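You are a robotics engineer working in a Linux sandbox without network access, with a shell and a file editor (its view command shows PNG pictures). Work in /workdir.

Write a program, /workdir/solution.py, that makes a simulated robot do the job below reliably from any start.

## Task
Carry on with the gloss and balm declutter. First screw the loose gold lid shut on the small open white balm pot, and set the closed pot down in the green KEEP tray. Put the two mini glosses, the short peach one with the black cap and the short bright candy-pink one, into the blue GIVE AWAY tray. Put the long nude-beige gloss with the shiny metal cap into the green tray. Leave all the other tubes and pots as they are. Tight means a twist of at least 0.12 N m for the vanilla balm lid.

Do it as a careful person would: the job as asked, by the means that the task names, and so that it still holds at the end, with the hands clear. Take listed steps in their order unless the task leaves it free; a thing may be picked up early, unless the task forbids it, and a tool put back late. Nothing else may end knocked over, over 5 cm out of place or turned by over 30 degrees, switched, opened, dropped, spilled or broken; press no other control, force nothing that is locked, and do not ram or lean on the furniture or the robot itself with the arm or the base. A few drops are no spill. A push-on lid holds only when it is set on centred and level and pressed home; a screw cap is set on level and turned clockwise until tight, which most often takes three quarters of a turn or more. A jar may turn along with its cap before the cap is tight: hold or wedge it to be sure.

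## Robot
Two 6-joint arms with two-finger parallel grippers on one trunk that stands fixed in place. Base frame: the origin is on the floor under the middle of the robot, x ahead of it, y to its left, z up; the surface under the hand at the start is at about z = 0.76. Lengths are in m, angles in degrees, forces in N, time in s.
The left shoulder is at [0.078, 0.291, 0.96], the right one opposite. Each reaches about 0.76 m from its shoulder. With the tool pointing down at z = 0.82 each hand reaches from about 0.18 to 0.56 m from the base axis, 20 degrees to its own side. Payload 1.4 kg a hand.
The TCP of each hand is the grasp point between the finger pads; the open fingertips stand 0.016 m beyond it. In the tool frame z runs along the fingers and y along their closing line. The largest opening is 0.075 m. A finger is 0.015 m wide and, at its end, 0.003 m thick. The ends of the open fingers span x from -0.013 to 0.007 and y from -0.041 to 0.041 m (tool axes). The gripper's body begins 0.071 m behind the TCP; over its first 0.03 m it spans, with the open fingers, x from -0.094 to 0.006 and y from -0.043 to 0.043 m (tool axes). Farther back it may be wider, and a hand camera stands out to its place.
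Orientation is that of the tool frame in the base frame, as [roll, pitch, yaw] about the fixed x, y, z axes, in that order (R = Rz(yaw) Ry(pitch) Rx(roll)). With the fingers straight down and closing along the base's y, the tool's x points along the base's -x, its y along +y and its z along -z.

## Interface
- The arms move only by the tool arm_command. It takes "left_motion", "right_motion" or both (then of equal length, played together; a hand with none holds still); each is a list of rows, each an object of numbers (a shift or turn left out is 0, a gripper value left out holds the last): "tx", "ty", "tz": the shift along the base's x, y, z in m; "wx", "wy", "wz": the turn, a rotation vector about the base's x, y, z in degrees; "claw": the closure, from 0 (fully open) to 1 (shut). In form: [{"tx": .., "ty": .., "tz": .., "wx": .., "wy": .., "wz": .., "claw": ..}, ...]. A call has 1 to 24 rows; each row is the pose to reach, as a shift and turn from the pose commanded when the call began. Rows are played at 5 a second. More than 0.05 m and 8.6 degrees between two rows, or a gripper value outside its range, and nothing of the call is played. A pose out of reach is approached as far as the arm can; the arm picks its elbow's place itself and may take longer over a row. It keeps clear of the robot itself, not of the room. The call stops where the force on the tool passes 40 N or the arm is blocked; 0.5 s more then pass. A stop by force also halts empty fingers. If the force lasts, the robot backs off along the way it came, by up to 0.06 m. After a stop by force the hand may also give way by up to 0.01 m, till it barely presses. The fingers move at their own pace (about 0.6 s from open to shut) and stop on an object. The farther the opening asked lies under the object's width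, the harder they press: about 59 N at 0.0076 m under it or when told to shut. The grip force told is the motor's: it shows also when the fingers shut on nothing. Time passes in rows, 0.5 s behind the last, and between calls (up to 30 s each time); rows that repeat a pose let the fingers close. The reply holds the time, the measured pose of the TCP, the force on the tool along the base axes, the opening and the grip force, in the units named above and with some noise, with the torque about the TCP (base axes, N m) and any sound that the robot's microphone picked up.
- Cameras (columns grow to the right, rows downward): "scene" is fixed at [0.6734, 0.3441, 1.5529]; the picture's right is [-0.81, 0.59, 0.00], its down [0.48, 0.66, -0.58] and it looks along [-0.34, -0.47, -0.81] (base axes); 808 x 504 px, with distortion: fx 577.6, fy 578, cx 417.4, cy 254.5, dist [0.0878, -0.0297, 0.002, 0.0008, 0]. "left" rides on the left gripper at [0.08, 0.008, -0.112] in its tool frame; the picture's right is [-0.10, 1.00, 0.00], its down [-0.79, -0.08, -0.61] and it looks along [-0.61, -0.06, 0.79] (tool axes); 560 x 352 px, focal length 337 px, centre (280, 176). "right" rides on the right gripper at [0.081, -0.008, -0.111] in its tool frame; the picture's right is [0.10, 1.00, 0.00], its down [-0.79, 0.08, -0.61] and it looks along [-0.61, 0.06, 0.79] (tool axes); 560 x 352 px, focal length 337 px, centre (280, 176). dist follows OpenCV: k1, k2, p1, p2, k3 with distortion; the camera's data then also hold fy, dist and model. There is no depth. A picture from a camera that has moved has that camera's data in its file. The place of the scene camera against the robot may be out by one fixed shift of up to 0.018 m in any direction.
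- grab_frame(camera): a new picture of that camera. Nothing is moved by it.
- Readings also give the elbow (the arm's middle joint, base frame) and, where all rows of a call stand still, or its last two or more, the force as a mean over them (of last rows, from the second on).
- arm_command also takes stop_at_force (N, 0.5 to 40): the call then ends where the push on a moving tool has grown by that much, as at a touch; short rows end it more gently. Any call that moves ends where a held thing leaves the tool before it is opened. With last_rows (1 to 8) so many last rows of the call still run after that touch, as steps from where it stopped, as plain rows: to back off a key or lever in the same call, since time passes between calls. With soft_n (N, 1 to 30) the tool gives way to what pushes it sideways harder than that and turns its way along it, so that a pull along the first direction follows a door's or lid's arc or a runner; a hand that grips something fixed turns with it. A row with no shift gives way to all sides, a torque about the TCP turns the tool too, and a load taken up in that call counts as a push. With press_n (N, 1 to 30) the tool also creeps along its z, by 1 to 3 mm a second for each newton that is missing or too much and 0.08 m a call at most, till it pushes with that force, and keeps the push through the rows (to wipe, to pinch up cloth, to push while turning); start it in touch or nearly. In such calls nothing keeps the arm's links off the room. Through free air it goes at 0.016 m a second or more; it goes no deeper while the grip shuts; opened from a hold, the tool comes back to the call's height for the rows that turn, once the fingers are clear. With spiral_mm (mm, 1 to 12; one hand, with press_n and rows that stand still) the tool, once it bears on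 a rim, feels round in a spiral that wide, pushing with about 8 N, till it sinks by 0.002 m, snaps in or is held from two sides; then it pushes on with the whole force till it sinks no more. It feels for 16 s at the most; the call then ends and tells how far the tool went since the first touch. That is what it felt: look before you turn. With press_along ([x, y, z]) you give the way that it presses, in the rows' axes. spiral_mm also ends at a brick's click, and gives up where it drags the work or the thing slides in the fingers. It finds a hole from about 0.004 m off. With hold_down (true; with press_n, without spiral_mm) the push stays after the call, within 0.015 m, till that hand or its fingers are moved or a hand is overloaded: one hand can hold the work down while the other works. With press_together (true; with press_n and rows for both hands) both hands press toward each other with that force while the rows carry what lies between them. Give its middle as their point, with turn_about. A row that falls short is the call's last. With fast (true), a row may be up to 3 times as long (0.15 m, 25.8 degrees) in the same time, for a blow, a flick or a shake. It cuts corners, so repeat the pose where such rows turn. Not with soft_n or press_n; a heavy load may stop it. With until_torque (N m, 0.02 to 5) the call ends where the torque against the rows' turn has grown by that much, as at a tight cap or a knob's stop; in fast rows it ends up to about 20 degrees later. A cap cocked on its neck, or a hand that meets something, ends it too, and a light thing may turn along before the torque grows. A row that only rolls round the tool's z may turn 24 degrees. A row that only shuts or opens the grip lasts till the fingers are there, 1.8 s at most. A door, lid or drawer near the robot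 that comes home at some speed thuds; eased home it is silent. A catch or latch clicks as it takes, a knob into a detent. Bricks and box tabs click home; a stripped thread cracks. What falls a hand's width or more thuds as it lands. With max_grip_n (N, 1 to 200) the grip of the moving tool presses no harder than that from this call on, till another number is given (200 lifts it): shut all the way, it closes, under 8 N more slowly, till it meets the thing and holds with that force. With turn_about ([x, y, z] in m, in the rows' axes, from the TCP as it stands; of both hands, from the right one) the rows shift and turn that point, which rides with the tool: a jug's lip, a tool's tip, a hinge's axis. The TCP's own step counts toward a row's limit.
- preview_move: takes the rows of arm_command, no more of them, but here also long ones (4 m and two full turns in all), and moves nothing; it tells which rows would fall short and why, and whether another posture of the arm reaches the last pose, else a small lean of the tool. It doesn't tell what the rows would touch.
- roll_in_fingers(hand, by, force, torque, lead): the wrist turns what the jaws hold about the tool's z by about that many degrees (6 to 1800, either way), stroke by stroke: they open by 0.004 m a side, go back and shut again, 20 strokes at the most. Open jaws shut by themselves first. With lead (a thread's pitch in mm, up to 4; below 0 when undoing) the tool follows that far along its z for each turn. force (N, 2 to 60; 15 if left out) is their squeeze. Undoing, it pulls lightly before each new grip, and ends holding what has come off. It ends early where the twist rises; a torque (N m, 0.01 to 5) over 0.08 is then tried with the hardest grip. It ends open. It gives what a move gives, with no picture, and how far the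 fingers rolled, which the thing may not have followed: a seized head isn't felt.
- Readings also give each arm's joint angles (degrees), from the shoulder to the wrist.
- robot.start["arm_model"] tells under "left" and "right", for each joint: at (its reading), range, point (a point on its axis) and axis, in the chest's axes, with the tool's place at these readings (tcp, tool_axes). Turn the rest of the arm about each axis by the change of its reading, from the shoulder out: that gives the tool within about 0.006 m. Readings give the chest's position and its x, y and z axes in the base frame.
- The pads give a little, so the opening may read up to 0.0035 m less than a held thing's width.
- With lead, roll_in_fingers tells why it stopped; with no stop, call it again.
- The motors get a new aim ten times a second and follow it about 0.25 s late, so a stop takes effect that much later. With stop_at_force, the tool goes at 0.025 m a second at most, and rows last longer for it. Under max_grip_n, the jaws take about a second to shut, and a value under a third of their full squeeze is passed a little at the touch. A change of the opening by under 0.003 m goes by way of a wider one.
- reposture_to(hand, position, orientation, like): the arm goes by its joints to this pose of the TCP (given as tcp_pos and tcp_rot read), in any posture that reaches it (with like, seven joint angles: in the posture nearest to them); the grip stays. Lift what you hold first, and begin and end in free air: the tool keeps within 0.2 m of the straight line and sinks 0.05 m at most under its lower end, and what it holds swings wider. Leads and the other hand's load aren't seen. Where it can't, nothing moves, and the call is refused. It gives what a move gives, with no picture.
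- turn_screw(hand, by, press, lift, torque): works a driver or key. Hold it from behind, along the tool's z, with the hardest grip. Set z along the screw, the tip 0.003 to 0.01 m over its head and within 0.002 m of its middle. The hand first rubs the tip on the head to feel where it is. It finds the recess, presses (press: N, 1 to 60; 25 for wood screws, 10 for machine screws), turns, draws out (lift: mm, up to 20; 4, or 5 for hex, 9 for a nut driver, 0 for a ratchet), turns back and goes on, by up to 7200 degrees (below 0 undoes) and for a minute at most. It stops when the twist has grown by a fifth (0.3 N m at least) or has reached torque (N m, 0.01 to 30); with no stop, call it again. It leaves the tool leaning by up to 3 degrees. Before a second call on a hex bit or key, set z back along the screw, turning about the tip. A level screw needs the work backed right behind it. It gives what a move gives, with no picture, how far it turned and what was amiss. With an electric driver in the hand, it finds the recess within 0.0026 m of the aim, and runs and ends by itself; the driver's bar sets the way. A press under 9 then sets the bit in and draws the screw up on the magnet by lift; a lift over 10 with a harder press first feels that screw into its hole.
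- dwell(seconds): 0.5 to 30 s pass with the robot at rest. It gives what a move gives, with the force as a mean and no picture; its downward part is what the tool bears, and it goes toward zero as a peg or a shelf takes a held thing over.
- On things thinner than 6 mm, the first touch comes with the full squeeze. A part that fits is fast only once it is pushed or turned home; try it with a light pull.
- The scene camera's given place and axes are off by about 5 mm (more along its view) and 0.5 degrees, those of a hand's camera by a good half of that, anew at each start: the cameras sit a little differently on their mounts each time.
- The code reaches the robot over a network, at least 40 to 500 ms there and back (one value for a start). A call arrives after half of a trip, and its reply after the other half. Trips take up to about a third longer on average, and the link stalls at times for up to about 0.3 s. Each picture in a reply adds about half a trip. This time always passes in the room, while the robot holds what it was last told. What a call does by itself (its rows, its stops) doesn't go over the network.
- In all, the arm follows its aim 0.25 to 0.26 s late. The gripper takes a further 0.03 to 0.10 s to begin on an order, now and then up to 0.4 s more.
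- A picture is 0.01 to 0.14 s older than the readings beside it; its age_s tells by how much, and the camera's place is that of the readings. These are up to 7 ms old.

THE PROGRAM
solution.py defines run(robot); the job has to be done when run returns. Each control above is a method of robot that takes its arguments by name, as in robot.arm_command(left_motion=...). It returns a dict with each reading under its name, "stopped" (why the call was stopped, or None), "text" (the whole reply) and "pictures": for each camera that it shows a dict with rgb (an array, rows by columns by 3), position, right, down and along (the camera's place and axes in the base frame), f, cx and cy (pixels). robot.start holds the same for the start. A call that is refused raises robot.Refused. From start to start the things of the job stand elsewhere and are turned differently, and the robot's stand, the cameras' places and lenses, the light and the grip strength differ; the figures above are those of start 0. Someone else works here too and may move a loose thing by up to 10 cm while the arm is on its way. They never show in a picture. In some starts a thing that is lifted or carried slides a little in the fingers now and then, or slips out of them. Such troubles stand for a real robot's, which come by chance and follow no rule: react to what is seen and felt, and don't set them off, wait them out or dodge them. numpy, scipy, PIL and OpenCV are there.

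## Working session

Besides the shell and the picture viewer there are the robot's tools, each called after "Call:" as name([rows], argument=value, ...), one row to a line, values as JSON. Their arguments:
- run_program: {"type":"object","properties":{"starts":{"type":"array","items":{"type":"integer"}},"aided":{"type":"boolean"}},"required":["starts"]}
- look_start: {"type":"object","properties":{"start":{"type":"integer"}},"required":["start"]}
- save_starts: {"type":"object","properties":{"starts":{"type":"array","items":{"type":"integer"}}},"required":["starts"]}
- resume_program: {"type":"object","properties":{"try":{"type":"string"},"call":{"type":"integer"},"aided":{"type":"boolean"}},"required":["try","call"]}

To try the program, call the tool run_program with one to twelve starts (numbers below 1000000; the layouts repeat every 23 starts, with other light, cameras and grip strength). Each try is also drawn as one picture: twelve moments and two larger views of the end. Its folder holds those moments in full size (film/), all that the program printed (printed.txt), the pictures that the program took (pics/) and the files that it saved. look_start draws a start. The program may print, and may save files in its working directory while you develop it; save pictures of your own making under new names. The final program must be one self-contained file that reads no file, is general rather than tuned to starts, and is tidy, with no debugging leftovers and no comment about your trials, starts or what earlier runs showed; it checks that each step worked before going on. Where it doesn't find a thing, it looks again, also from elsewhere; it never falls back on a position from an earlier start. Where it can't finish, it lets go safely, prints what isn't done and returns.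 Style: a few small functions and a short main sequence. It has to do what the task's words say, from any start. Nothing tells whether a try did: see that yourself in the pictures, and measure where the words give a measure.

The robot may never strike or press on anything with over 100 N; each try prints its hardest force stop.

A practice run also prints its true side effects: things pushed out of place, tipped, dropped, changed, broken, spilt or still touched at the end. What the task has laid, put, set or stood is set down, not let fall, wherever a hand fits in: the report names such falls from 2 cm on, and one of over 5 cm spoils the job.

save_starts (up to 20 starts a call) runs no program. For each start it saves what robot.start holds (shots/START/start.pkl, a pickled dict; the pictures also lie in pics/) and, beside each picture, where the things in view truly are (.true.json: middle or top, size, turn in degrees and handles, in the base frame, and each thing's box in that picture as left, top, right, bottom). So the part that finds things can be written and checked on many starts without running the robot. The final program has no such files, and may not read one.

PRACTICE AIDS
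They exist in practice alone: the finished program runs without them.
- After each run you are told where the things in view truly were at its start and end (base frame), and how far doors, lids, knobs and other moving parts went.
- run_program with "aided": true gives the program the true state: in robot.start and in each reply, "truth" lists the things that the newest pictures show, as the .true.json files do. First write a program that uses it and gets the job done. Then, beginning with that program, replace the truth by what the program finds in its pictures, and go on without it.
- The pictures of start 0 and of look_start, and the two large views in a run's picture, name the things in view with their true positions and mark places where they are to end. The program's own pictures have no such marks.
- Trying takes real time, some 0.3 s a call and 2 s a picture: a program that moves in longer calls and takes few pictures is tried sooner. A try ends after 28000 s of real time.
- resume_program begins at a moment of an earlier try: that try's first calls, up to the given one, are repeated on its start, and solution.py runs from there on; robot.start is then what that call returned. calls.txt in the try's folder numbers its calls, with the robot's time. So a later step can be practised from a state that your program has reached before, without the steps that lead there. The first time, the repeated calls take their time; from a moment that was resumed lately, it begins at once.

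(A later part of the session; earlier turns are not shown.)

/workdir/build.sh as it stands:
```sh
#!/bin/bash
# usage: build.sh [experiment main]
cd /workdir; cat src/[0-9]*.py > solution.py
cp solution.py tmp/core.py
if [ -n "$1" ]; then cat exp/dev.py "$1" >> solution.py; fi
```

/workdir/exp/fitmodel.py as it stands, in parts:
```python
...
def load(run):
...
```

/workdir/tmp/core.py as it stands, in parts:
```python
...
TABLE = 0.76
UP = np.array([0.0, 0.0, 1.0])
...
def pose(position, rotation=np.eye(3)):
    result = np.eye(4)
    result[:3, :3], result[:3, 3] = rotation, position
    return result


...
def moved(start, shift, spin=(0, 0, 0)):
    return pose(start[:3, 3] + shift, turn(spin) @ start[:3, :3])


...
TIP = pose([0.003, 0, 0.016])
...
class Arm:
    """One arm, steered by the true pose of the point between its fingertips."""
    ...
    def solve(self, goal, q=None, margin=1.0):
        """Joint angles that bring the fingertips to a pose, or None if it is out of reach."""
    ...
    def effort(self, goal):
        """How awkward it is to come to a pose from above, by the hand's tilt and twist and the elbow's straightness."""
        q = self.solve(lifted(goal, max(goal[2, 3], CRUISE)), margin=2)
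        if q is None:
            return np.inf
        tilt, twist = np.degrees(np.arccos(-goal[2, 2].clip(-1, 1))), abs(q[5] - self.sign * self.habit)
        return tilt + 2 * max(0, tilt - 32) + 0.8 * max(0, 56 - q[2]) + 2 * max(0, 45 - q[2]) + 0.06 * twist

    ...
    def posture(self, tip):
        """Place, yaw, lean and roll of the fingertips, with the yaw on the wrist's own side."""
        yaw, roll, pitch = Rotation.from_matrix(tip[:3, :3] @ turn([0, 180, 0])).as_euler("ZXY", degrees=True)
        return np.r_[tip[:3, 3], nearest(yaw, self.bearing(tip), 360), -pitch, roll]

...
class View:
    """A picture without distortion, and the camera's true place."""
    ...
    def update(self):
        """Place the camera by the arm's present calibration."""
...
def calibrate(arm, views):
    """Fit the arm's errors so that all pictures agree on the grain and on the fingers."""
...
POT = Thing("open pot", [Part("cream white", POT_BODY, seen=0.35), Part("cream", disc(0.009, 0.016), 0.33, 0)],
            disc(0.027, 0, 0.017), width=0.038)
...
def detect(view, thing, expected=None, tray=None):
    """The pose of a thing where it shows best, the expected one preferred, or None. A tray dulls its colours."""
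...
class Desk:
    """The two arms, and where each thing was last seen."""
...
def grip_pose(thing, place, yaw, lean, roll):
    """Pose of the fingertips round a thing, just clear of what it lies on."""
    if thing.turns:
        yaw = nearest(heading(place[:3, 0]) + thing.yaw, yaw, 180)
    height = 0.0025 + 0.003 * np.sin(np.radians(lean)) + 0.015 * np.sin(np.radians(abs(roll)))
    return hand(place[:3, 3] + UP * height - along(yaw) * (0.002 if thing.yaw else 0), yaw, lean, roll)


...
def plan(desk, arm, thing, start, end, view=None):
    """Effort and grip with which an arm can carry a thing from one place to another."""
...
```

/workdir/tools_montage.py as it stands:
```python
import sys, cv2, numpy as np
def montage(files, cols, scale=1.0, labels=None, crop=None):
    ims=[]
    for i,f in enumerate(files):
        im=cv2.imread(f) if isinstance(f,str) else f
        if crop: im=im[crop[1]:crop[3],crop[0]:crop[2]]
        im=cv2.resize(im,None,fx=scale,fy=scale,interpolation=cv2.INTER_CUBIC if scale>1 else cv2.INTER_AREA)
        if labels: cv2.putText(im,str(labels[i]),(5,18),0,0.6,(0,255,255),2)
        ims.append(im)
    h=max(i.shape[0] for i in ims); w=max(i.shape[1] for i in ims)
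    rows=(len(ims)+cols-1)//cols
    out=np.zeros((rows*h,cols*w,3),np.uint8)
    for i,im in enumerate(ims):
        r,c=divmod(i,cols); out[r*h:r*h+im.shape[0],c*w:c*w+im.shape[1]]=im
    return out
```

View /workdir/tmp/m.png

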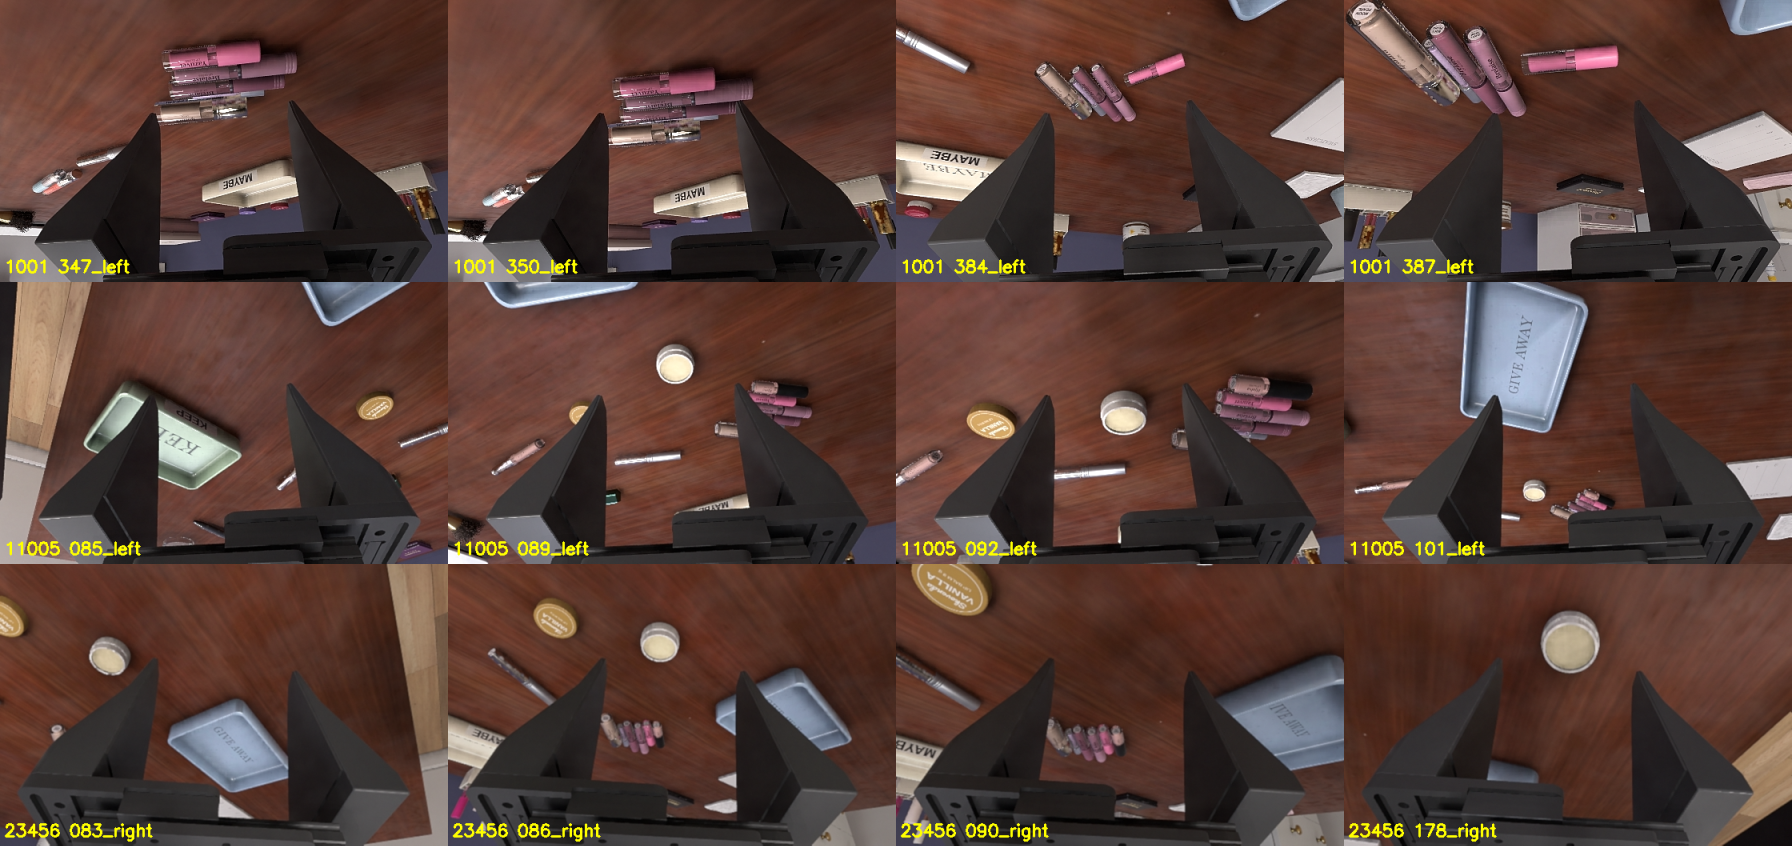

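```bash
cd /workdir; cp solution.py tmp/solution_057.py; cp -r src tmp/src_057; cat > solution.py <<'EOF'
import numpy as np
def show(r, tag):
    print(tag, {k: r[k] for k in ("left_tcp_pos", "left_tcp_rot", "left_force", "left_width", "left_joint angles") if k in r})
    for t in r.get("truth", []):
        if any(w in t["name"] for w in ("pink", "dusty")):
            print("   ", {k: v for k, v in t.items() if k != "box"})
def run(robot):
    show(robot.start, "start")
    show(robot.grab_frame(camera="left"), "before")
    robot.grab_frame(camera="scene")
    for claw in (0.1, 0.17, 0.22, 1.0):
        show(robot.arm_command(left_motion=[{"claw": claw}] * 5), "grip %.2f" % claw)
        show(robot.grab_frame(camera="left"), "after")
EOF
```

```text
(no output)
```

Call:
resume_program(try="057_start1001", call=322, aided=true)

```text
start 1001: the program ran to its end; ended at 748 s after 10 calls; force stops 0; side effects: gloss pink is still touched; picture: runs/058_start1001/film.png
truly, at the start (base frame, m): vanilla balm pot middle [0.495, 0.07, 0.768], turned 10.0 degrees; keep tray top [0.337, -0.189, 0.764], turned -89.0 degrees; peach mini lip gloss middle [0.59, 0.213, 0.767], turned -39.0 degrees; give away tray middle [0.422, 0.229, 0.774], turned -121.0 degrees; pink mini lip gloss middle [0.601, 0.204, 0.766], turned -39.0 degrees; nude lip gloss middle [0.529, -0.115, 0.767], turned -174.0 degrees; keep tray middle [0.337, -0.189, 0.774], turned -89.0 degrees; vanilla balm lid middle [0.52, 0.01, 0.764], turned -90.0 degrees; nude lip gloss wand middle [0.531, -0.134, 0.767], turned -174.0 degrees; peach mini lip gloss wand middle [0.6, 0.225, 0.767], turned -39.0 degrees; dusty rose lip gloss middle [0.619, 0.203, 0.767], turned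 -40.0 degrees; clear lip gloss middle [0.604, -0.102, 0.767], turned 176.0 degrees; plum lip gloss middle [0.627, 0.189, 0.767], turned -40.0 degrees; clear lip gloss wand middle [0.603, -0.121, 0.767], turned 176.0 degrees; pink mini lip gloss wand middle [0.609, 0.213, 0.766], turned -39.0 degrees; pearl lip oil middle [0.636, 0.158, 0.769], turned -40.0 degrees
truly, at the end (base frame, m): vanilla balm pot middle [0.315, -0.152, 0.772], turned 11.0 degrees; keep tray top [0.337, -0.189, 0.764], turned -89.0 degrees; peach mini lip gloss middle [0.405, 0.236, 0.771], turned -32.0 degrees; give away tray middle [0.422, 0.229, 0.774], turned -121.0 degrees; pink mini lip gloss middle [0.596, 0.229, 0.766], turned 52.0 degrees; nude lip gloss middle [0.529, -0.115, 0.767], turned -174.0 degrees; keep tray middle [0.337, -0.189, 0.774], turned -89.0 degrees; dusty rose lip gloss middle [0.622, 0.203, 0.767], turned -42.0 degrees; dusty rose lip gloss wand middle [0.633, 0.215, 0.767], turned -42.0 degrees; plum lip gloss middle [0.63, 0.187, 0.767], turned -39.0 degrees; pink mini lip gloss wand middle [0.586, 0.237, 0.767], turned 52.0 degrees; plum lip gloss wand middle [0.64, 0.2, 0.767], turned -39.0 degrees; slim lilac lip gloss middle [0.643, 0.184, 0.765], turned -39.0 degrees; slim lilac lip gloss wand middle [0.649, 0.191, 0.765], turned -39.0 degrees; pearl lip oil wand middle [0.646, 0.166, 0.769], turned -40.0 degrees; pearl lip oil middle [0.638, 0.157, 0.769], turned -40.0 degrees
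-42.0, 'tilt': 90, 'foot_top_z': [0.759, 0.775]}
    {'name': 'pink mini lip gloss wand', 'centre': [0.584, 0.23, 0.766], 'size': [0.013, 0.013, 0.053], 'yaw': -118.0, 'tilt': 90, 'foot_top_z': [0.76, 0.773]}
    {'name': 'dusty rose lip gloss wand', 'centre': [0.633, 0.215, 0.767], 'size': [0.013, 0.013, 0.076], 'yaw': -42.0, 'tilt': 90, 'foot_top_z': [0.759, 0.775]}
after {}
    {'name': 'pink mini lip gloss', 'centre': [0.594, 0.224, 0.766], 'size': [0.013, 0.013, 0.041], 'yaw': -118.0, 'tilt': 90, 'foot_top_z': [0.76, 0.773]}
    {'name': 'dusty rose lip gloss', 'centre': [0.622, 0.203, 0.767], 'size': [0.013, 0.013, 0.052], 'yaw': -42.0, 'tilt': 90, 'foot_top_z': [0.759, 0.775]}
    {'name': 'pink mini lip gloss wand', 'centre': [0.584, 0.23, 0.766], 'size': [0.013, 0.013, 0.053], 'yaw': -118.0, 'tilt': 90, 'foot_top_z': [0.76, 0.773]}
    {'name': 'dusty rose lip gloss wand', 'centre': [0.633, 0.215, 0.767], 'size': [0.013, 0.013, 0.076], 'yaw': -42.0, 'tilt': 90, 'foot_top_z': [0.759, 0.775]}
grip 1.00 {'left_tcp_pos': [0.608, 0.2156, 0.7772], 'left_tcp_rot': [179.3, 26.8, 140.2], 'left_force': [-3.1, 1.2, 1.4], 'left_width': 0.0118, 'left_joint angles': [6.9, 61.5, 0.0, 58.9, 36.2, 76.4, -29.9]}
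    {'name': 'pink mini lip gloss', 'centre': [0.596, 0.229, 0.766], 'size': [0.013, 0.013, 0.041], 'yaw': 52.0, 'tilt': 90, 'foot_top_z': [0.759, 0.774]}
    {'name': 'dusty rose lip gloss', 'centre': [0.622, 0.203, 0.767], 'size': [0.013, 0.013, 0.052], 'yaw': -42.0, 'tilt': 90, 'foot_top_z': [0.759, 0.775]}
    {'name': 'dusty rose lip gloss wand', 'centre': [0.633, 0.215, 0.767], 'size': [0.013, 0.013, 0.076], 'yaw': -42.0, 'tilt': 90, 'foot_top_z': [0.759, 0.775]}
    {'name': 'pink mini lip gloss wand', 'centre': [0.586, 0.237, 0.767], 'size': [0.013, 0.013, 0.053], 'yaw': 52.0, 'tilt': 90, 'foot_top_z': [0.759, 0.774]}
after {}
    {'name': 'pink mini lip gloss', 'centre': [0.596, 0.229, 0.766], 'size': [0.013, 0.013, 0.041], 'yaw': 52.0, 'tilt': 90, 'foot_top_z': [0.759, 0.774]}
    {'name': 'dusty rose lip gloss', 'centre': [0.622, 0.203, 0.767], 'size': [0.013, 0.013, 0.052], 'yaw': -42.0, 'tilt': 90, 'foot_top_z': [0.759, 0.775]}
    {'name': 'dusty rose lip gloss wand', 'centre': [0.633, 0.215, 0.767], 'size': [0.013, 0.013, 0.076], 'yaw': -42.0, 'tilt': 90, 'foot_top_z': [0.759, 0.775]}
    {'name': 'pink mini lip gloss wand', 'centre': [0.586, 0.237, 0.767], 'size': [0.013, 0.013, 0.053], 'yaw': 52.0, 'tilt': 90, 'foot_top_z': [0.759, 0.774]}
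```

```bash
cd /workdir; ./build.sh; cmp solution.py runs/057_start1001/solution.py && echo restored; head -12 runs/058_start1001/printed.txt | cut -c1-220; ls runs/058_start1001/pics/*.png | tail -12; python3 - <<'EOF'
import sys,glob,cv2
sys.path.insert(0,'/workdir')
from tools_montage import montage
fs=sorted(glob.glob('/workdir/runs/058_start1001/pics/*_left.png'))[-5:]
ims=[cv2.imread(glob.glob('/workdir/runs/057_start1001/pics/350_left.png')[0])]+[cv2.imread(f) for f in fs]
ims=[cv2.resize(im[40:240,140:460],None,fx=2,fy=2) for im in ims]
cv2.imwrite('/workdir/tmp/m.png',montage(ims,3,1.0))
EOF
```

```text
restored
start {'left_tcp_pos': [0.6074, 0.217, 0.7773], 'left_tcp_rot': [179.2, 26.6, 140.2], 'left_force': [-0.2, 0.6, 0.6], 'left_width': 0.0751, 'left_joint angles': [6.8, 61.5, 0.0, 58.9, 36.4, 76.6, -30.0]}
    {'name': 'pink mini lip gloss', 'centre': [0.583, 0.203, 0.766], 'size': [0.013, 0.013, 0.041], 'yaw': 59.0, 'tilt': 90, 'foot_top_z': [0.76, 0.773]}
    {'name': 'dusty rose lip gloss', 'centre': [0.622, 0.203, 0.767], 'size': [0.013, 0.013, 0.052], 'yaw': -42.0, 'tilt': 90, 'foot_top_z': [0.759, 0.775]}
    {'name': 'dusty rose lip gloss wand', 'centre': [0.633, 0.215, 0.767], 'size': [0.013, 0.013, 0.076], 'yaw': -42.0, 'tilt': 90, 'foot_top_z': [0.759, 0.775]}
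    {'name': 'pink mini lip gloss wand', 'centre': [0.573, 0.21, 0.766], 'size': [0.013, 0.013, 0.053], 'yaw': 55.0, 'tilt': 90, 'foot_top_z': [0.76, 0.773]}
before {}
    {'name': 'pink mini lip gloss', 'centre': [0.583, 0.203, 0.766], 'size': [0.013, 0.013, 0.041], 'yaw': 59.0, 'tilt': 90, 'foot_top_z': [0.76, 0.773]}
    {'name': 'dusty rose lip gloss', 'centre': [0.622, 0.203, 0.767], 'size': [0.013, 0.013, 0.052], 'yaw': -42.0, 'tilt': 90, 'foot_top_z': [0.759, 0.775]}
    {'name': 'dusty rose lip gloss wand', 'centre': [0.633, 0.215, 0.767], 'size': [0.013, 0.013, 0.076], 'yaw': -42.0, 'tilt': 90, 'foot_top_z': [0.759, 0.775]}
    {'name': 'pink mini lip gloss wand', 'centre': [0.573, 0.21, 0.766], 'size': [0.013, 0.013, 0.053], 'yaw': 55.0, 'tilt': 90, 'foot_top_z': [0.76, 0.773]}
grip 0.10 {'left_tcp_pos': [0.6074, 0.2165, 0.7773], 'left_tcp_rot': [179.4, 26.7, 140.3], 'left_force': [0.5, 0.1, 0.1], 'left_width': 0.0678, 'left_joint angles': [6.8, 61.5, 0.0, 58.9, 36.4, 76.5, -29.9]}
    {'name': 'pink mini lip gloss', 'centre': [0.583, 0.203, 0.766], 'size': [0.013, 0.013, 0.041], 'yaw': 59.0, 'tilt': 90, 'foot_top_z': [0.76, 0.773]}
runs/058_start1001/pics/373_left.png
runs/058_start1001/pics/374_scene.png
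runs/058_start1001/pics/376_left.png
runs/058_start1001/pics/378_left.png
runs/058_start1001/pics/380_left.png
runs/058_start1001/pics/382_left.png
```

View /workdir/tmp/m.png

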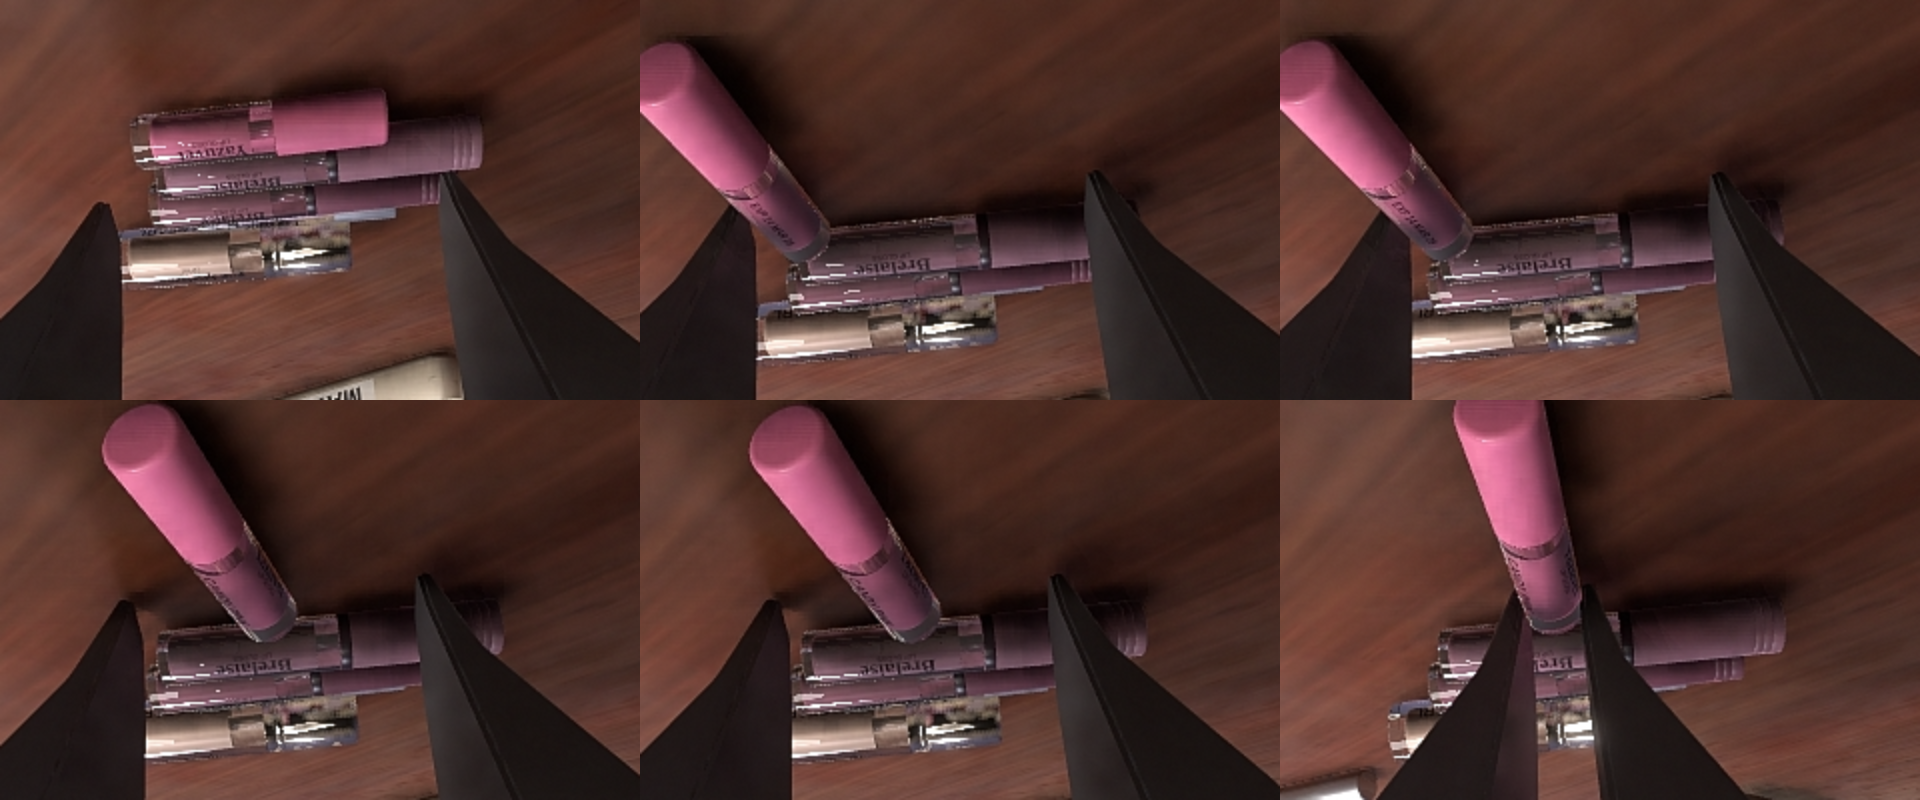

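```bash
cd /workdir; cat > exp/probe.py <<'EOF'


whole_run = run


def run(robot):
    if robot.start["time"] < 1:
        return whole_run(robot)
    print({k: robot.start[k] for k in ("left_tcp_pos", "left_tcp_rot", "left_force", "left_joint angles") if k in robot.start})
    for t in robot.grab_frame(camera="left").get("truth", []):
        if "pink" in t["name"] or "dusty" in t["name"]:
            print(t["name"], t["centre"], t["yaw"])
EOF
cat src/[0-9]*.py exp/probe.py > solution.py
```

```text
(no output)
```

Call:
resume_program(try="057_start1001", call=307, aided=true)

```text
start 1001: the program ran to its end; ended at 706 s after 1 calls; force stops 0; side effects: none; picture: runs/059_start1001/film.png
truly, at the start (base frame, m): vanilla balm pot middle [0.495, 0.07, 0.768], turned 10.0 degrees; keep tray top [0.337, -0.189, 0.764], turned -89.0 degrees; peach mini lip gloss middle [0.59, 0.213, 0.767], turned -39.0 degrees; give away tray middle [0.422, 0.229, 0.774], turned -121.0 degrees; pink mini lip gloss middle [0.601, 0.204, 0.766], turned -39.0 degrees; nude lip gloss middle [0.529, -0.115, 0.767], turned -174.0 degrees; keep tray middle [0.337, -0.189, 0.774], turned -89.0 degrees; vanilla balm lid middle [0.52, 0.01, 0.764], turned -90.0 degrees; nude lip gloss wand middle [0.531, -0.134, 0.767], turned -174.0 degrees; peach mini lip gloss wand middle [0.6, 0.225, 0.767], turned -39.0 degrees; dusty rose lip gloss middle [0.619, 0.203, 0.767], turned -40.0 degrees; clear lip gloss middle [0.604, -0.102, 0.767], turned 176.0 degrees; plum lip gloss middle [0.627, 0.189, 0.767], turned -40.0 degrees; clear lip gloss wand middle [0.603, -0.121, 0.767], turned 176.0 degrees; pink mini lip gloss wand middle [0.609, 0.213, 0.766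], turned -39.0 degrees; pearl lip oil middle [0.636, 0.158, 0.769], turned -40.0 degrees
truly, at the end (base frame, m): vanilla balm pot middle [0.315, -0.152, 0.772], turned 11.0 degrees; keep tray top [0.337, -0.189, 0.764], turned -89.0 degrees; peach mini lip gloss middle [0.405, 0.236, 0.771], turned -32.0 degrees; give away tray middle [0.422, 0.229, 0.774], turned -121.0 degrees; pink mini lip gloss middle [0.604, 0.207, 0.766], turned -40.0 degrees; nude lip gloss middle [0.529, -0.115, 0.767], turned -174.0 degrees; keep tray middle [0.337, -0.189, 0.774], turned -89.0 degrees; pink mini lip gloss wand middle [0.612, 0.216, 0.766], turned -40.0 degrees; dusty rose lip gloss middle [0.619, 0.203, 0.767], turned -40.0 degrees; dusty rose lip gloss wand middle [0.63, 0.216, 0.767], turned -40.0 degrees; plum lip gloss middle [0.627, 0.189, 0.767], turned -40.0 degrees; plum lip gloss wand middle [0.638, 0.201, 0.767], turned -40.0 degrees; slim lilac lip gloss middle [0.641, 0.186, 0.765], turned -41.0 degrees; slim lilac lip gloss wand middle [0.647, 0.192, 0.765], turned -41.0 degrees; pearl lip oil wand middle [0.644, 0.168, 0.769], turned -40.0 degrees; pearl lip oil middle [0.636, 0.158, 0.769], turned -40.0 degrees
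{'left_tcp_pos': [0.6049, 0.2219, 0.785], 'left_tcp_rot': [-179.3, 26.3, 140.8], 'left_force': [-0.8, 0.1, -0.8], 'left_joint angles': [6.0, 61.1, 0.0, 57.7, 39.1, 75.4, -30.5]}
pink mini lip gloss [0.604, 0.207, 0.766] -40.0
pink mini lip gloss wand [0.612, 0.216, 0.766] -40.0
dusty rose lip gloss [0.619, 0.203, 0.767] -40.0
dusty rose lip gloss wand [0.63, 0.216, 0.767] -40.0
```

Call:
resume_program(try="057_start1001", call=308, aided=true)

```text
start 1001: the program ran to its end; ended at 709 s after 1 calls; force stops 0; side effects: gloss pink is still touched; picture: runs/060_start1001/film.png
truly, at the start (base frame, m): vanilla balm pot middle [0.495, 0.07, 0.768], turned 10.0 degrees; keep tray top [0.337, -0.189, 0.764], turned -89.0 degrees; peach mini lip gloss middle [0.59, 0.213, 0.767], turned -39.0 degrees; give away tray middle [0.422, 0.229, 0.774], turned -121.0 degrees; pink mini lip gloss middle [0.601, 0.204, 0.766], turned -39.0 degrees; nude lip gloss middle [0.529, -0.115, 0.767], turned -174.0 degrees; keep tray middle [0.337, -0.189, 0.774], turned -89.0 degrees; vanilla balm lid middle [0.52, 0.01, 0.764], turned -90.0 degrees; nude lip gloss wand middle [0.531, -0.134, 0.767], turned -174.0 degrees; peach mini lip gloss wand middle [0.6, 0.225, 0.767], turned -39.0 degrees; dusty rose lip gloss middle [0.619, 0.203, 0.767], turned -40.0 degrees; clear lip gloss middle [0.604, -0.102, 0.767], turned 176.0 degrees; plum lip gloss middle [0.627, 0.189, 0.767], turned -40.0 degrees; clear lip gloss wand middle [0.603, -0.121, 0.767], turned 176.0 degrees; pink mini lip gloss wand middle [0.609, 0.213, 0.766], turned -39.0 degrees; pearl lip oil middle [0.636, 0.158, 0.769], turned -40.0 degrees
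truly, at the end (base frame, m): vanilla balm pot middle [0.315, -0.152, 0.772], turned 11.0 degrees; keep tray top [0.337, -0.189, 0.764], turned -89.0 degrees; peach mini lip gloss middle [0.405, 0.236, 0.771], turned -32.0 degrees; give away tray middle [0.422, 0.229, 0.774], turned -121.0 degrees; pink mini lip gloss middle [0.606, 0.206, 0.766], turned -39.0 degrees; nude lip gloss middle [0.529, -0.115, 0.767], turned -174.0 degrees; keep tray middle [0.337, -0.189, 0.774], turned -89.0 degrees; pink mini lip gloss wand middle [0.614, 0.215, 0.766], turned -39.0 degrees; dusty rose lip gloss middle [0.621, 0.202, 0.767], turned -40.0 degrees; dusty rose lip gloss wand middle [0.631, 0.215, 0.767], turned -40.0 degrees; plum lip gloss wand middle [0.638, 0.201, 0.767], turned -40.0 degrees; plum lip gloss middle [0.627, 0.189, 0.767], turned -40.0 degrees; slim lilac lip gloss middle [0.641, 0.186, 0.765], turned -41.0 degrees; slim lilac lip gloss wand middle [0.647, 0.192, 0.765], turned -41.0 degrees; pearl lip oil wand middle [0.644, 0.168, 0.769], turned -40.0 degrees; pearl lip oil middle [0.636, 0.158, 0.769], turned -40.0 degrees
{'left_tcp_pos': [0.6119, 0.2185, 0.7868], 'left_tcp_rot': [179.7, 27.4, 140.7], 'left_force': [-6.9, 1.5, 2.5], 'left_joint angles': [6.4, 61.4, 0.0, 56.9, 37.9, 75.8, -29.9]}
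pink mini lip gloss [0.606, 0.206, 0.766] -39.0
pink mini lip gloss wand [0.614, 0.215, 0.766] -39.0
dusty rose lip gloss [0.621, 0.202, 0.767] -40.0
dusty rose lip gloss wand [0.631, 0.215, 0.767] -40.0
```

```bash
cd /workdir; ./build.sh; cmp solution.py runs/057_start1001/solution.py && echo restored; ls runs | tail -3
```

```text
restored
058_start1001
059_start1001
060_start1001
```

```bash
cd /workdir; python3 - <<'EOF'
import sys,glob,cv2
sys.path.insert(0,'/workdir')
from tools_montage import montage
fs=[glob.glob('/workdir/runs/057_start1001/pics/350_left.png')[0]]+[sorted(glob.glob('/workdir/runs/%s_start1001/pics/*_left.png'%r))[-1] for r in ('059','060')]
print(fs)
ims=[cv2.resize(cv2.imread(f)[60:210,150:430],None,fx=2.3,fy=2.3) for f in fs]
cv2.imwrite('/workdir/tmp/m.png',montage(ims,3,1.0))
EOF
cat runs/057_start1001/pics/350_left.json | head -c 900; echo; python3 - <<'EOF'
import json,glob
for f in sorted(glob.glob('/workdir/shots/296/pics/000_*.true.json')):
    d=json.load(open(f)); d=d if isinstance(d,list) else d.get('things',d)
    for t in d:
        if 'centre' in t and 'mini' in t['name']: print(t['name'],t['centre'],t['size'])
EOF
cat exp/dev.py exp/full.py | head -70
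```

```text
['/workdir/runs/057_start1001/pics/350_left.png', '/workdir/runs/059_start1001/pics/357_left.png', '/workdir/runs/060_start1001/pics/359_left.png']
{"position": [0.519, 0.3029, 0.864], "right": [0.696, 0.7171, 0.0347], "down": [0.2893, -0.3245, 0.9006], "along": [0.6571, -0.6168, -0.4333], "f": 336.7, "cx": 280.0, "cy": 176.0, "age_s": 0.017}
peach mini lip gloss [0.59, 0.163, 0.767] [0.014, 0.014, 0.034]
pink mini lip gloss [0.601, 0.153, 0.766] [0.013, 0.013, 0.041]
peach mini lip gloss [0.59, 0.163, 0.767] [0.014, 0.014, 0.034]
pink mini lip gloss [0.601, 0.153, 0.766] [0.013, 0.013, 0.041]
peach mini lip gloss [0.59, 0.163, 0.767] [0.014, 0.014, 0.034]
pink mini lip gloss [0.601, 0.153, 0.766] [0.013, 0.013, 0.041]
import pickle, time
np.set_printoptions(precision=2, suppress=True, linewidth=200)
class Logged:
    def __init__(s, robot):
        s.r=robot; s.start=robot.start; s.Refused=robot.Refused; s.log=[('start',{},robot.start)]; s.truth={}; s.n=0
        s.keep(robot.start)
    def keep(s,rep):
        for x in rep.get('truth',[]):
            if 'centre' in x: s.truth[x['name']]=x
    def __getattr__(s,name):
        def f(**kw):
            rep=getattr(s.r,name)(**kw); s.n+=1; s.log.append((name,kw,rep)); s.keep(rep); return rep
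        return f
    def mark(s,tag,**kw): s.log.append(('mark:'+tag,kw,{}))
    def save(s): pickle.dump(s.log,open('log.pkl','wb'))
def logged(main):
    def run(robot):
        global ROBOT
        ROBOT=r=Logged(robot)
        try: main(r)
        except Exception as e:
            import traceback; print('CRASH',repr(e),[(f.name,f.lineno) for f in traceback.extract_tb(e.__traceback__)])
        finally: r.save()
    return run
MM=np.array([1000,1000,1000,1,1,1])
_calibrate=calibrate
def calibrate(arm,views):
    _calibrate(arm,views); ROBOT.mark('calib',side=arm.side,error=arm.error)
_note=Desk.note
def note(self,thing,place):
    ROBOT.mark('note',thing=thing.name,place=place); _note(self,thing,place)
Desk.note=note
_look=Arm.look
def look(self):
    ROBOT.mark('look',load=self.load); return _look(self)
Arm.look=look
def rel():
    T=ROBOT.truth
    return (T['vanilla balm pot']['yaw']-T['vanilla balm lid']['yaw'])%360 if T else 0
OUT=[]
_twist=Arm.twist
def twist(self,angle,force,pull):
    z=self.tip()[2,3]-TABLE; r0=rel(); t=_twist(self,angle,force,pull); r=[x for x in ROBOT.log if x[0]=='arm_command'][-2][2]
    OUT.append('r%d T%.2f'%(r0,t) if force>30 else 'r%d'%r0); return t
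Arm.twist=twist
_lh=lid_height
def lid_height(v,p):
    h=_lh(v,p); return h
_pick=pick
def pick(desk,arm,thing,grip):
    OUT.append('[%d %s %s %d]'%(ROBOT.n,thing.name.split()[0],arm.side[0],grip[1])); ROBOT.mark('pick',thing=thing.name); return _pick(desk,arm,thing,grip)
_grip=Arm.grip
def grip(self,opening,**o):
    w=self.width; _grip(self,opening,**o)
    if opening==0.066: OUT.append('w%.1f'%(1000*w))
Arm.grip=grip
_recover=recover
def recover(desk):
    OUT.append('[%d !]'%ROBOT.n); _recover(desk)
_run=run
@logged
def run(robot):
    try: _run(robot)
    finally: print(*OUT,'r%d'%rel())
```

View /workdir/tmp/m.png

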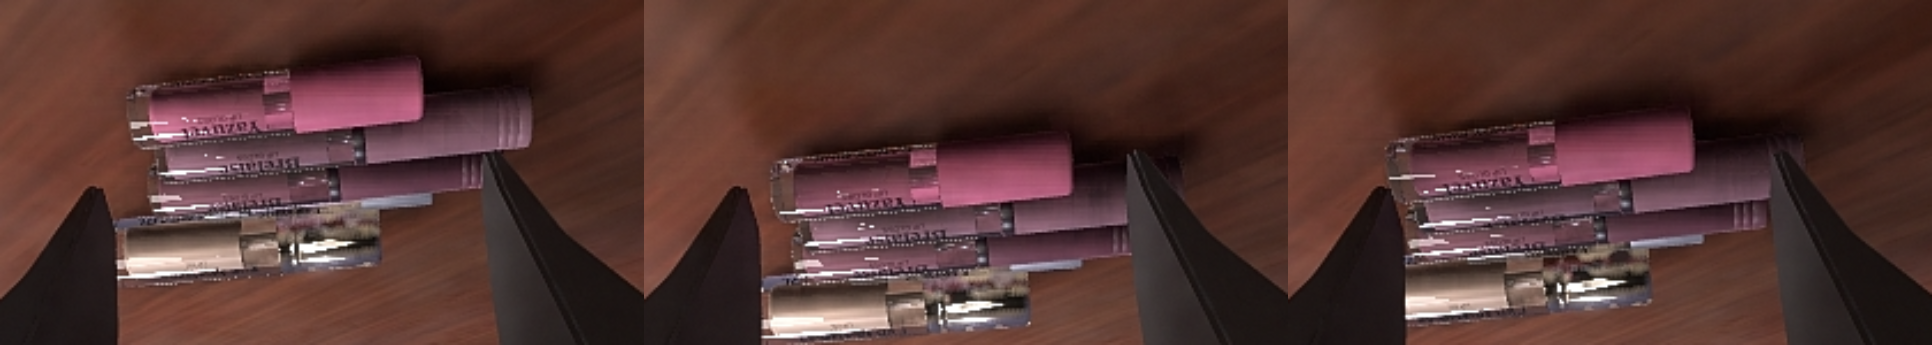

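```bash
cd /workdir/exp; cat > reach.py <<'EOF'
import sys,json,pickle,numpy as np
sys.path.insert(0,'/workdir/tmp')
import core
from core import *
np.set_printoptions(precision=3,suppress=True,linewidth=150)
class R: start=pickle.load(open('/workdir/shots/11/start.pkl','rb'))
a=Arm(R,'left')
def cam(p): return pose(p['position'],Rotation.from_matrix(np.transpose([p['right'],p['down'],p['along']])).as_matrix())
mount=np.linalg.inv(a.tcp)@cam(R.start['pictures']['left'])
for n in (89,92):
    tip=cam(json.load(open('/workdir/runs/057_start11005/pics/%03d_left.json'%n)))@np.linalg.inv(mount)@TIP
    print(n,a.posture(tip),a.solve(tip))
for dz in (0,-.016,-.04): print(dz,a.solve(moved(tip,UP*dz)),a.solve(moved(tip,UP*dz),margin=0),a.effort(moved(tip,UP*dz)))
desk=Desk(R)
for spot in [(0.42,-0.10),(0.43,-0.14),(0.42,-0.06)]:
    e,g=plan(desk,a,POT,pose([0.51,0.09,TABLE]),pose([*spot,TABLE])); t=grip_pose(POT,pose([0.51,0.09,TABLE]),*g)
    print(spot,e,g,[a.solve(moved(t,UP*dz)) for dz in (0.04,0.024,0)])
EOF
python3 reach.py
```

```text
89 [  0.457   0.116   0.882 -23.931   5.487  -2.531] [23.649 45.285 59.314 69.921 87.492  0.151]
92 [  0.512   0.093   0.805 -23.801   9.945  -2.551] [23.567 59.951 49.78  60.324 87.491  0.4  ]
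0 [23.567 59.951 49.78  60.324 87.491  0.4  ] [23.567 59.951 49.78  60.324 87.491  0.4  ] 15.264177115409831
-0.016 [23.567 60.715 51.976 57.364 87.491  0.4  ] [23.567 60.715 51.976 57.364 87.491  0.4  ] 15.2104702131287
-0.04 [23.567 62.277 54.503 53.274 87.491  0.4  ] [23.567 62.277 54.503 53.274 87.491  0.4  ] 15.2104702131287
(0.42, -0.1) 42.09665401719816 (np.float64(-25.029022200657298), 20, 0) [array([24.928, 47.169, 74.799, 38.033, 90.02 ,  0.091]), array([24.928, 48.489, 76.249, 35.264, 90.02 ,  0.091]), array([24.928, 50.767, 77.918, 31.317, 90.02 ,  0.091])]
(0.43, -0.14) 57.93576316406687 (np.float64(-25.029022200657298), 28, 0) [array([24.925, 40.218, 89.161, 22.622, 90.014,  0.091]), array([24.925, 41.845, 90.358, 19.798, 90.014,  0.091]), array([24.925, 44.555, 91.72 , 15.726, 90.014,  0.091])]
(0.42, -0.06) 30.421023841408726 (np.float64(-25.029022200657298), 12, 0) [array([24.93 , 56.653, 56.541, 54.807, 90.025,  0.091]), array([24.93 , 57.597, 58.453, 51.952, 90.025,  0.092]), array([24.93 , 59.4  , 60.613, 47.989, 90.025,  0.091])]
```

Call:
save_starts(starts=[11005])

```text
shots/11005: start.pkl, pics/000_scene.true.json, pics/000_right.true.json, pics/000_left.true.json
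```

```bash
cd /workdir/exp; cat > rebuild.py <<'EOF'
import sys,json,pickle,glob,numpy as np,cv2
sys.path.insert(0,'/workdir/tmp')
import core
from core import *
np.set_printoptions(precision=3,suppress=True,linewidth=150)
def cam(p): return pose(p['position'],Rotation.from_matrix(np.transpose([p['right'],p['down'],p['along']])).as_matrix())
def rebuild(run,start,side,upto):
    class R: pass
    R.start=pickle.load(open('/workdir/shots/%d/start.pkl'%start,'rb'))
    a=Arm(R,side); mount=np.linalg.inv(a.tcp)@cam(R.start['pictures'][side]); views={}
    for f in sorted(glob.glob('/workdir/runs/%s_start%d/pics/*_%s.png'%(run,start,side)))[1:]:
        n=int(f.split('/')[-1][:3])
        if n>upto: break
        p=json.load(open(f[:-3]+'json')); p['rgb']=cv2.imread(f)[...,::-1].copy()
        tcp=cam(p)@np.linalg.inv(mount); a.q=a.solve(tcp@TIP,margin=-1); a.tcp=tcp
        views[n]=View(p,a)
    calibrate(a,list(views.values())[:10])
    for v in views.values(): v.update()
    return R,a,views
if __name__=='__main__':
    R,a,views=rebuild('057',11005,'left',92)
    print(a.error[:12])
    place=pose([0.51,0.09,TABLE])
    for n in (89,92):
        d=detect(views[n],POT,place); print(n,None if d is None else d[:3,3],a.posture(views[n].tool@TIP))
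    tip=views[92].tool@TIP
    for dz in (0,-.016,-.04): print(a.solve(moved(tip,UP*dz)))
    print(a.zero)
EOF
python3 rebuild.py
```

```text
[ 0.     0.186  0.552 -3.083  2.375 -0.065 -0.    -1.067 -0.199 -2.969 -4.354  0.   ]
89 [0.523 0.098 0.76 ] [  0.47    0.12    0.882 -23.758   7.847   0.099]
92 [0.58  0.073 0.76 ] [  0.524   0.097   0.806 -23.442  12.233   0.047]
[23.511 60.201 49.488 60.599 87.737 -0.394]
[23.518 61.015 51.597 57.678 87.738 -0.388]
[23.527 62.663 53.961 53.666 87.74  -0.378]
[-31.29   5.28  99.64  74.77  90.58 -30.95]
```

```bash
cd /workdir; for r in 055_start300 056_start322 057_start999912; do cmp solution.py runs/$r/solution.py && echo "same as $r"; done; python3 -c "import solution; print(callable(solution.run))"; grep -n -E "truth|pickle|Logged|open\(|imwrite|whole_run|probe" solution.py; grep -n "print(" solution.py; awk 'length>120' solution.py | wc -l
```

```text
same as 055_start300
same as 056_start322
same as 057_start999912
True
1120:            print("Trying again:", setback)
1128:        print("Not done: the lid is not tight on the balm pot.")
1133:            print(f"Not done: the {thing.name} is not in the {tray.name}.")
0
```

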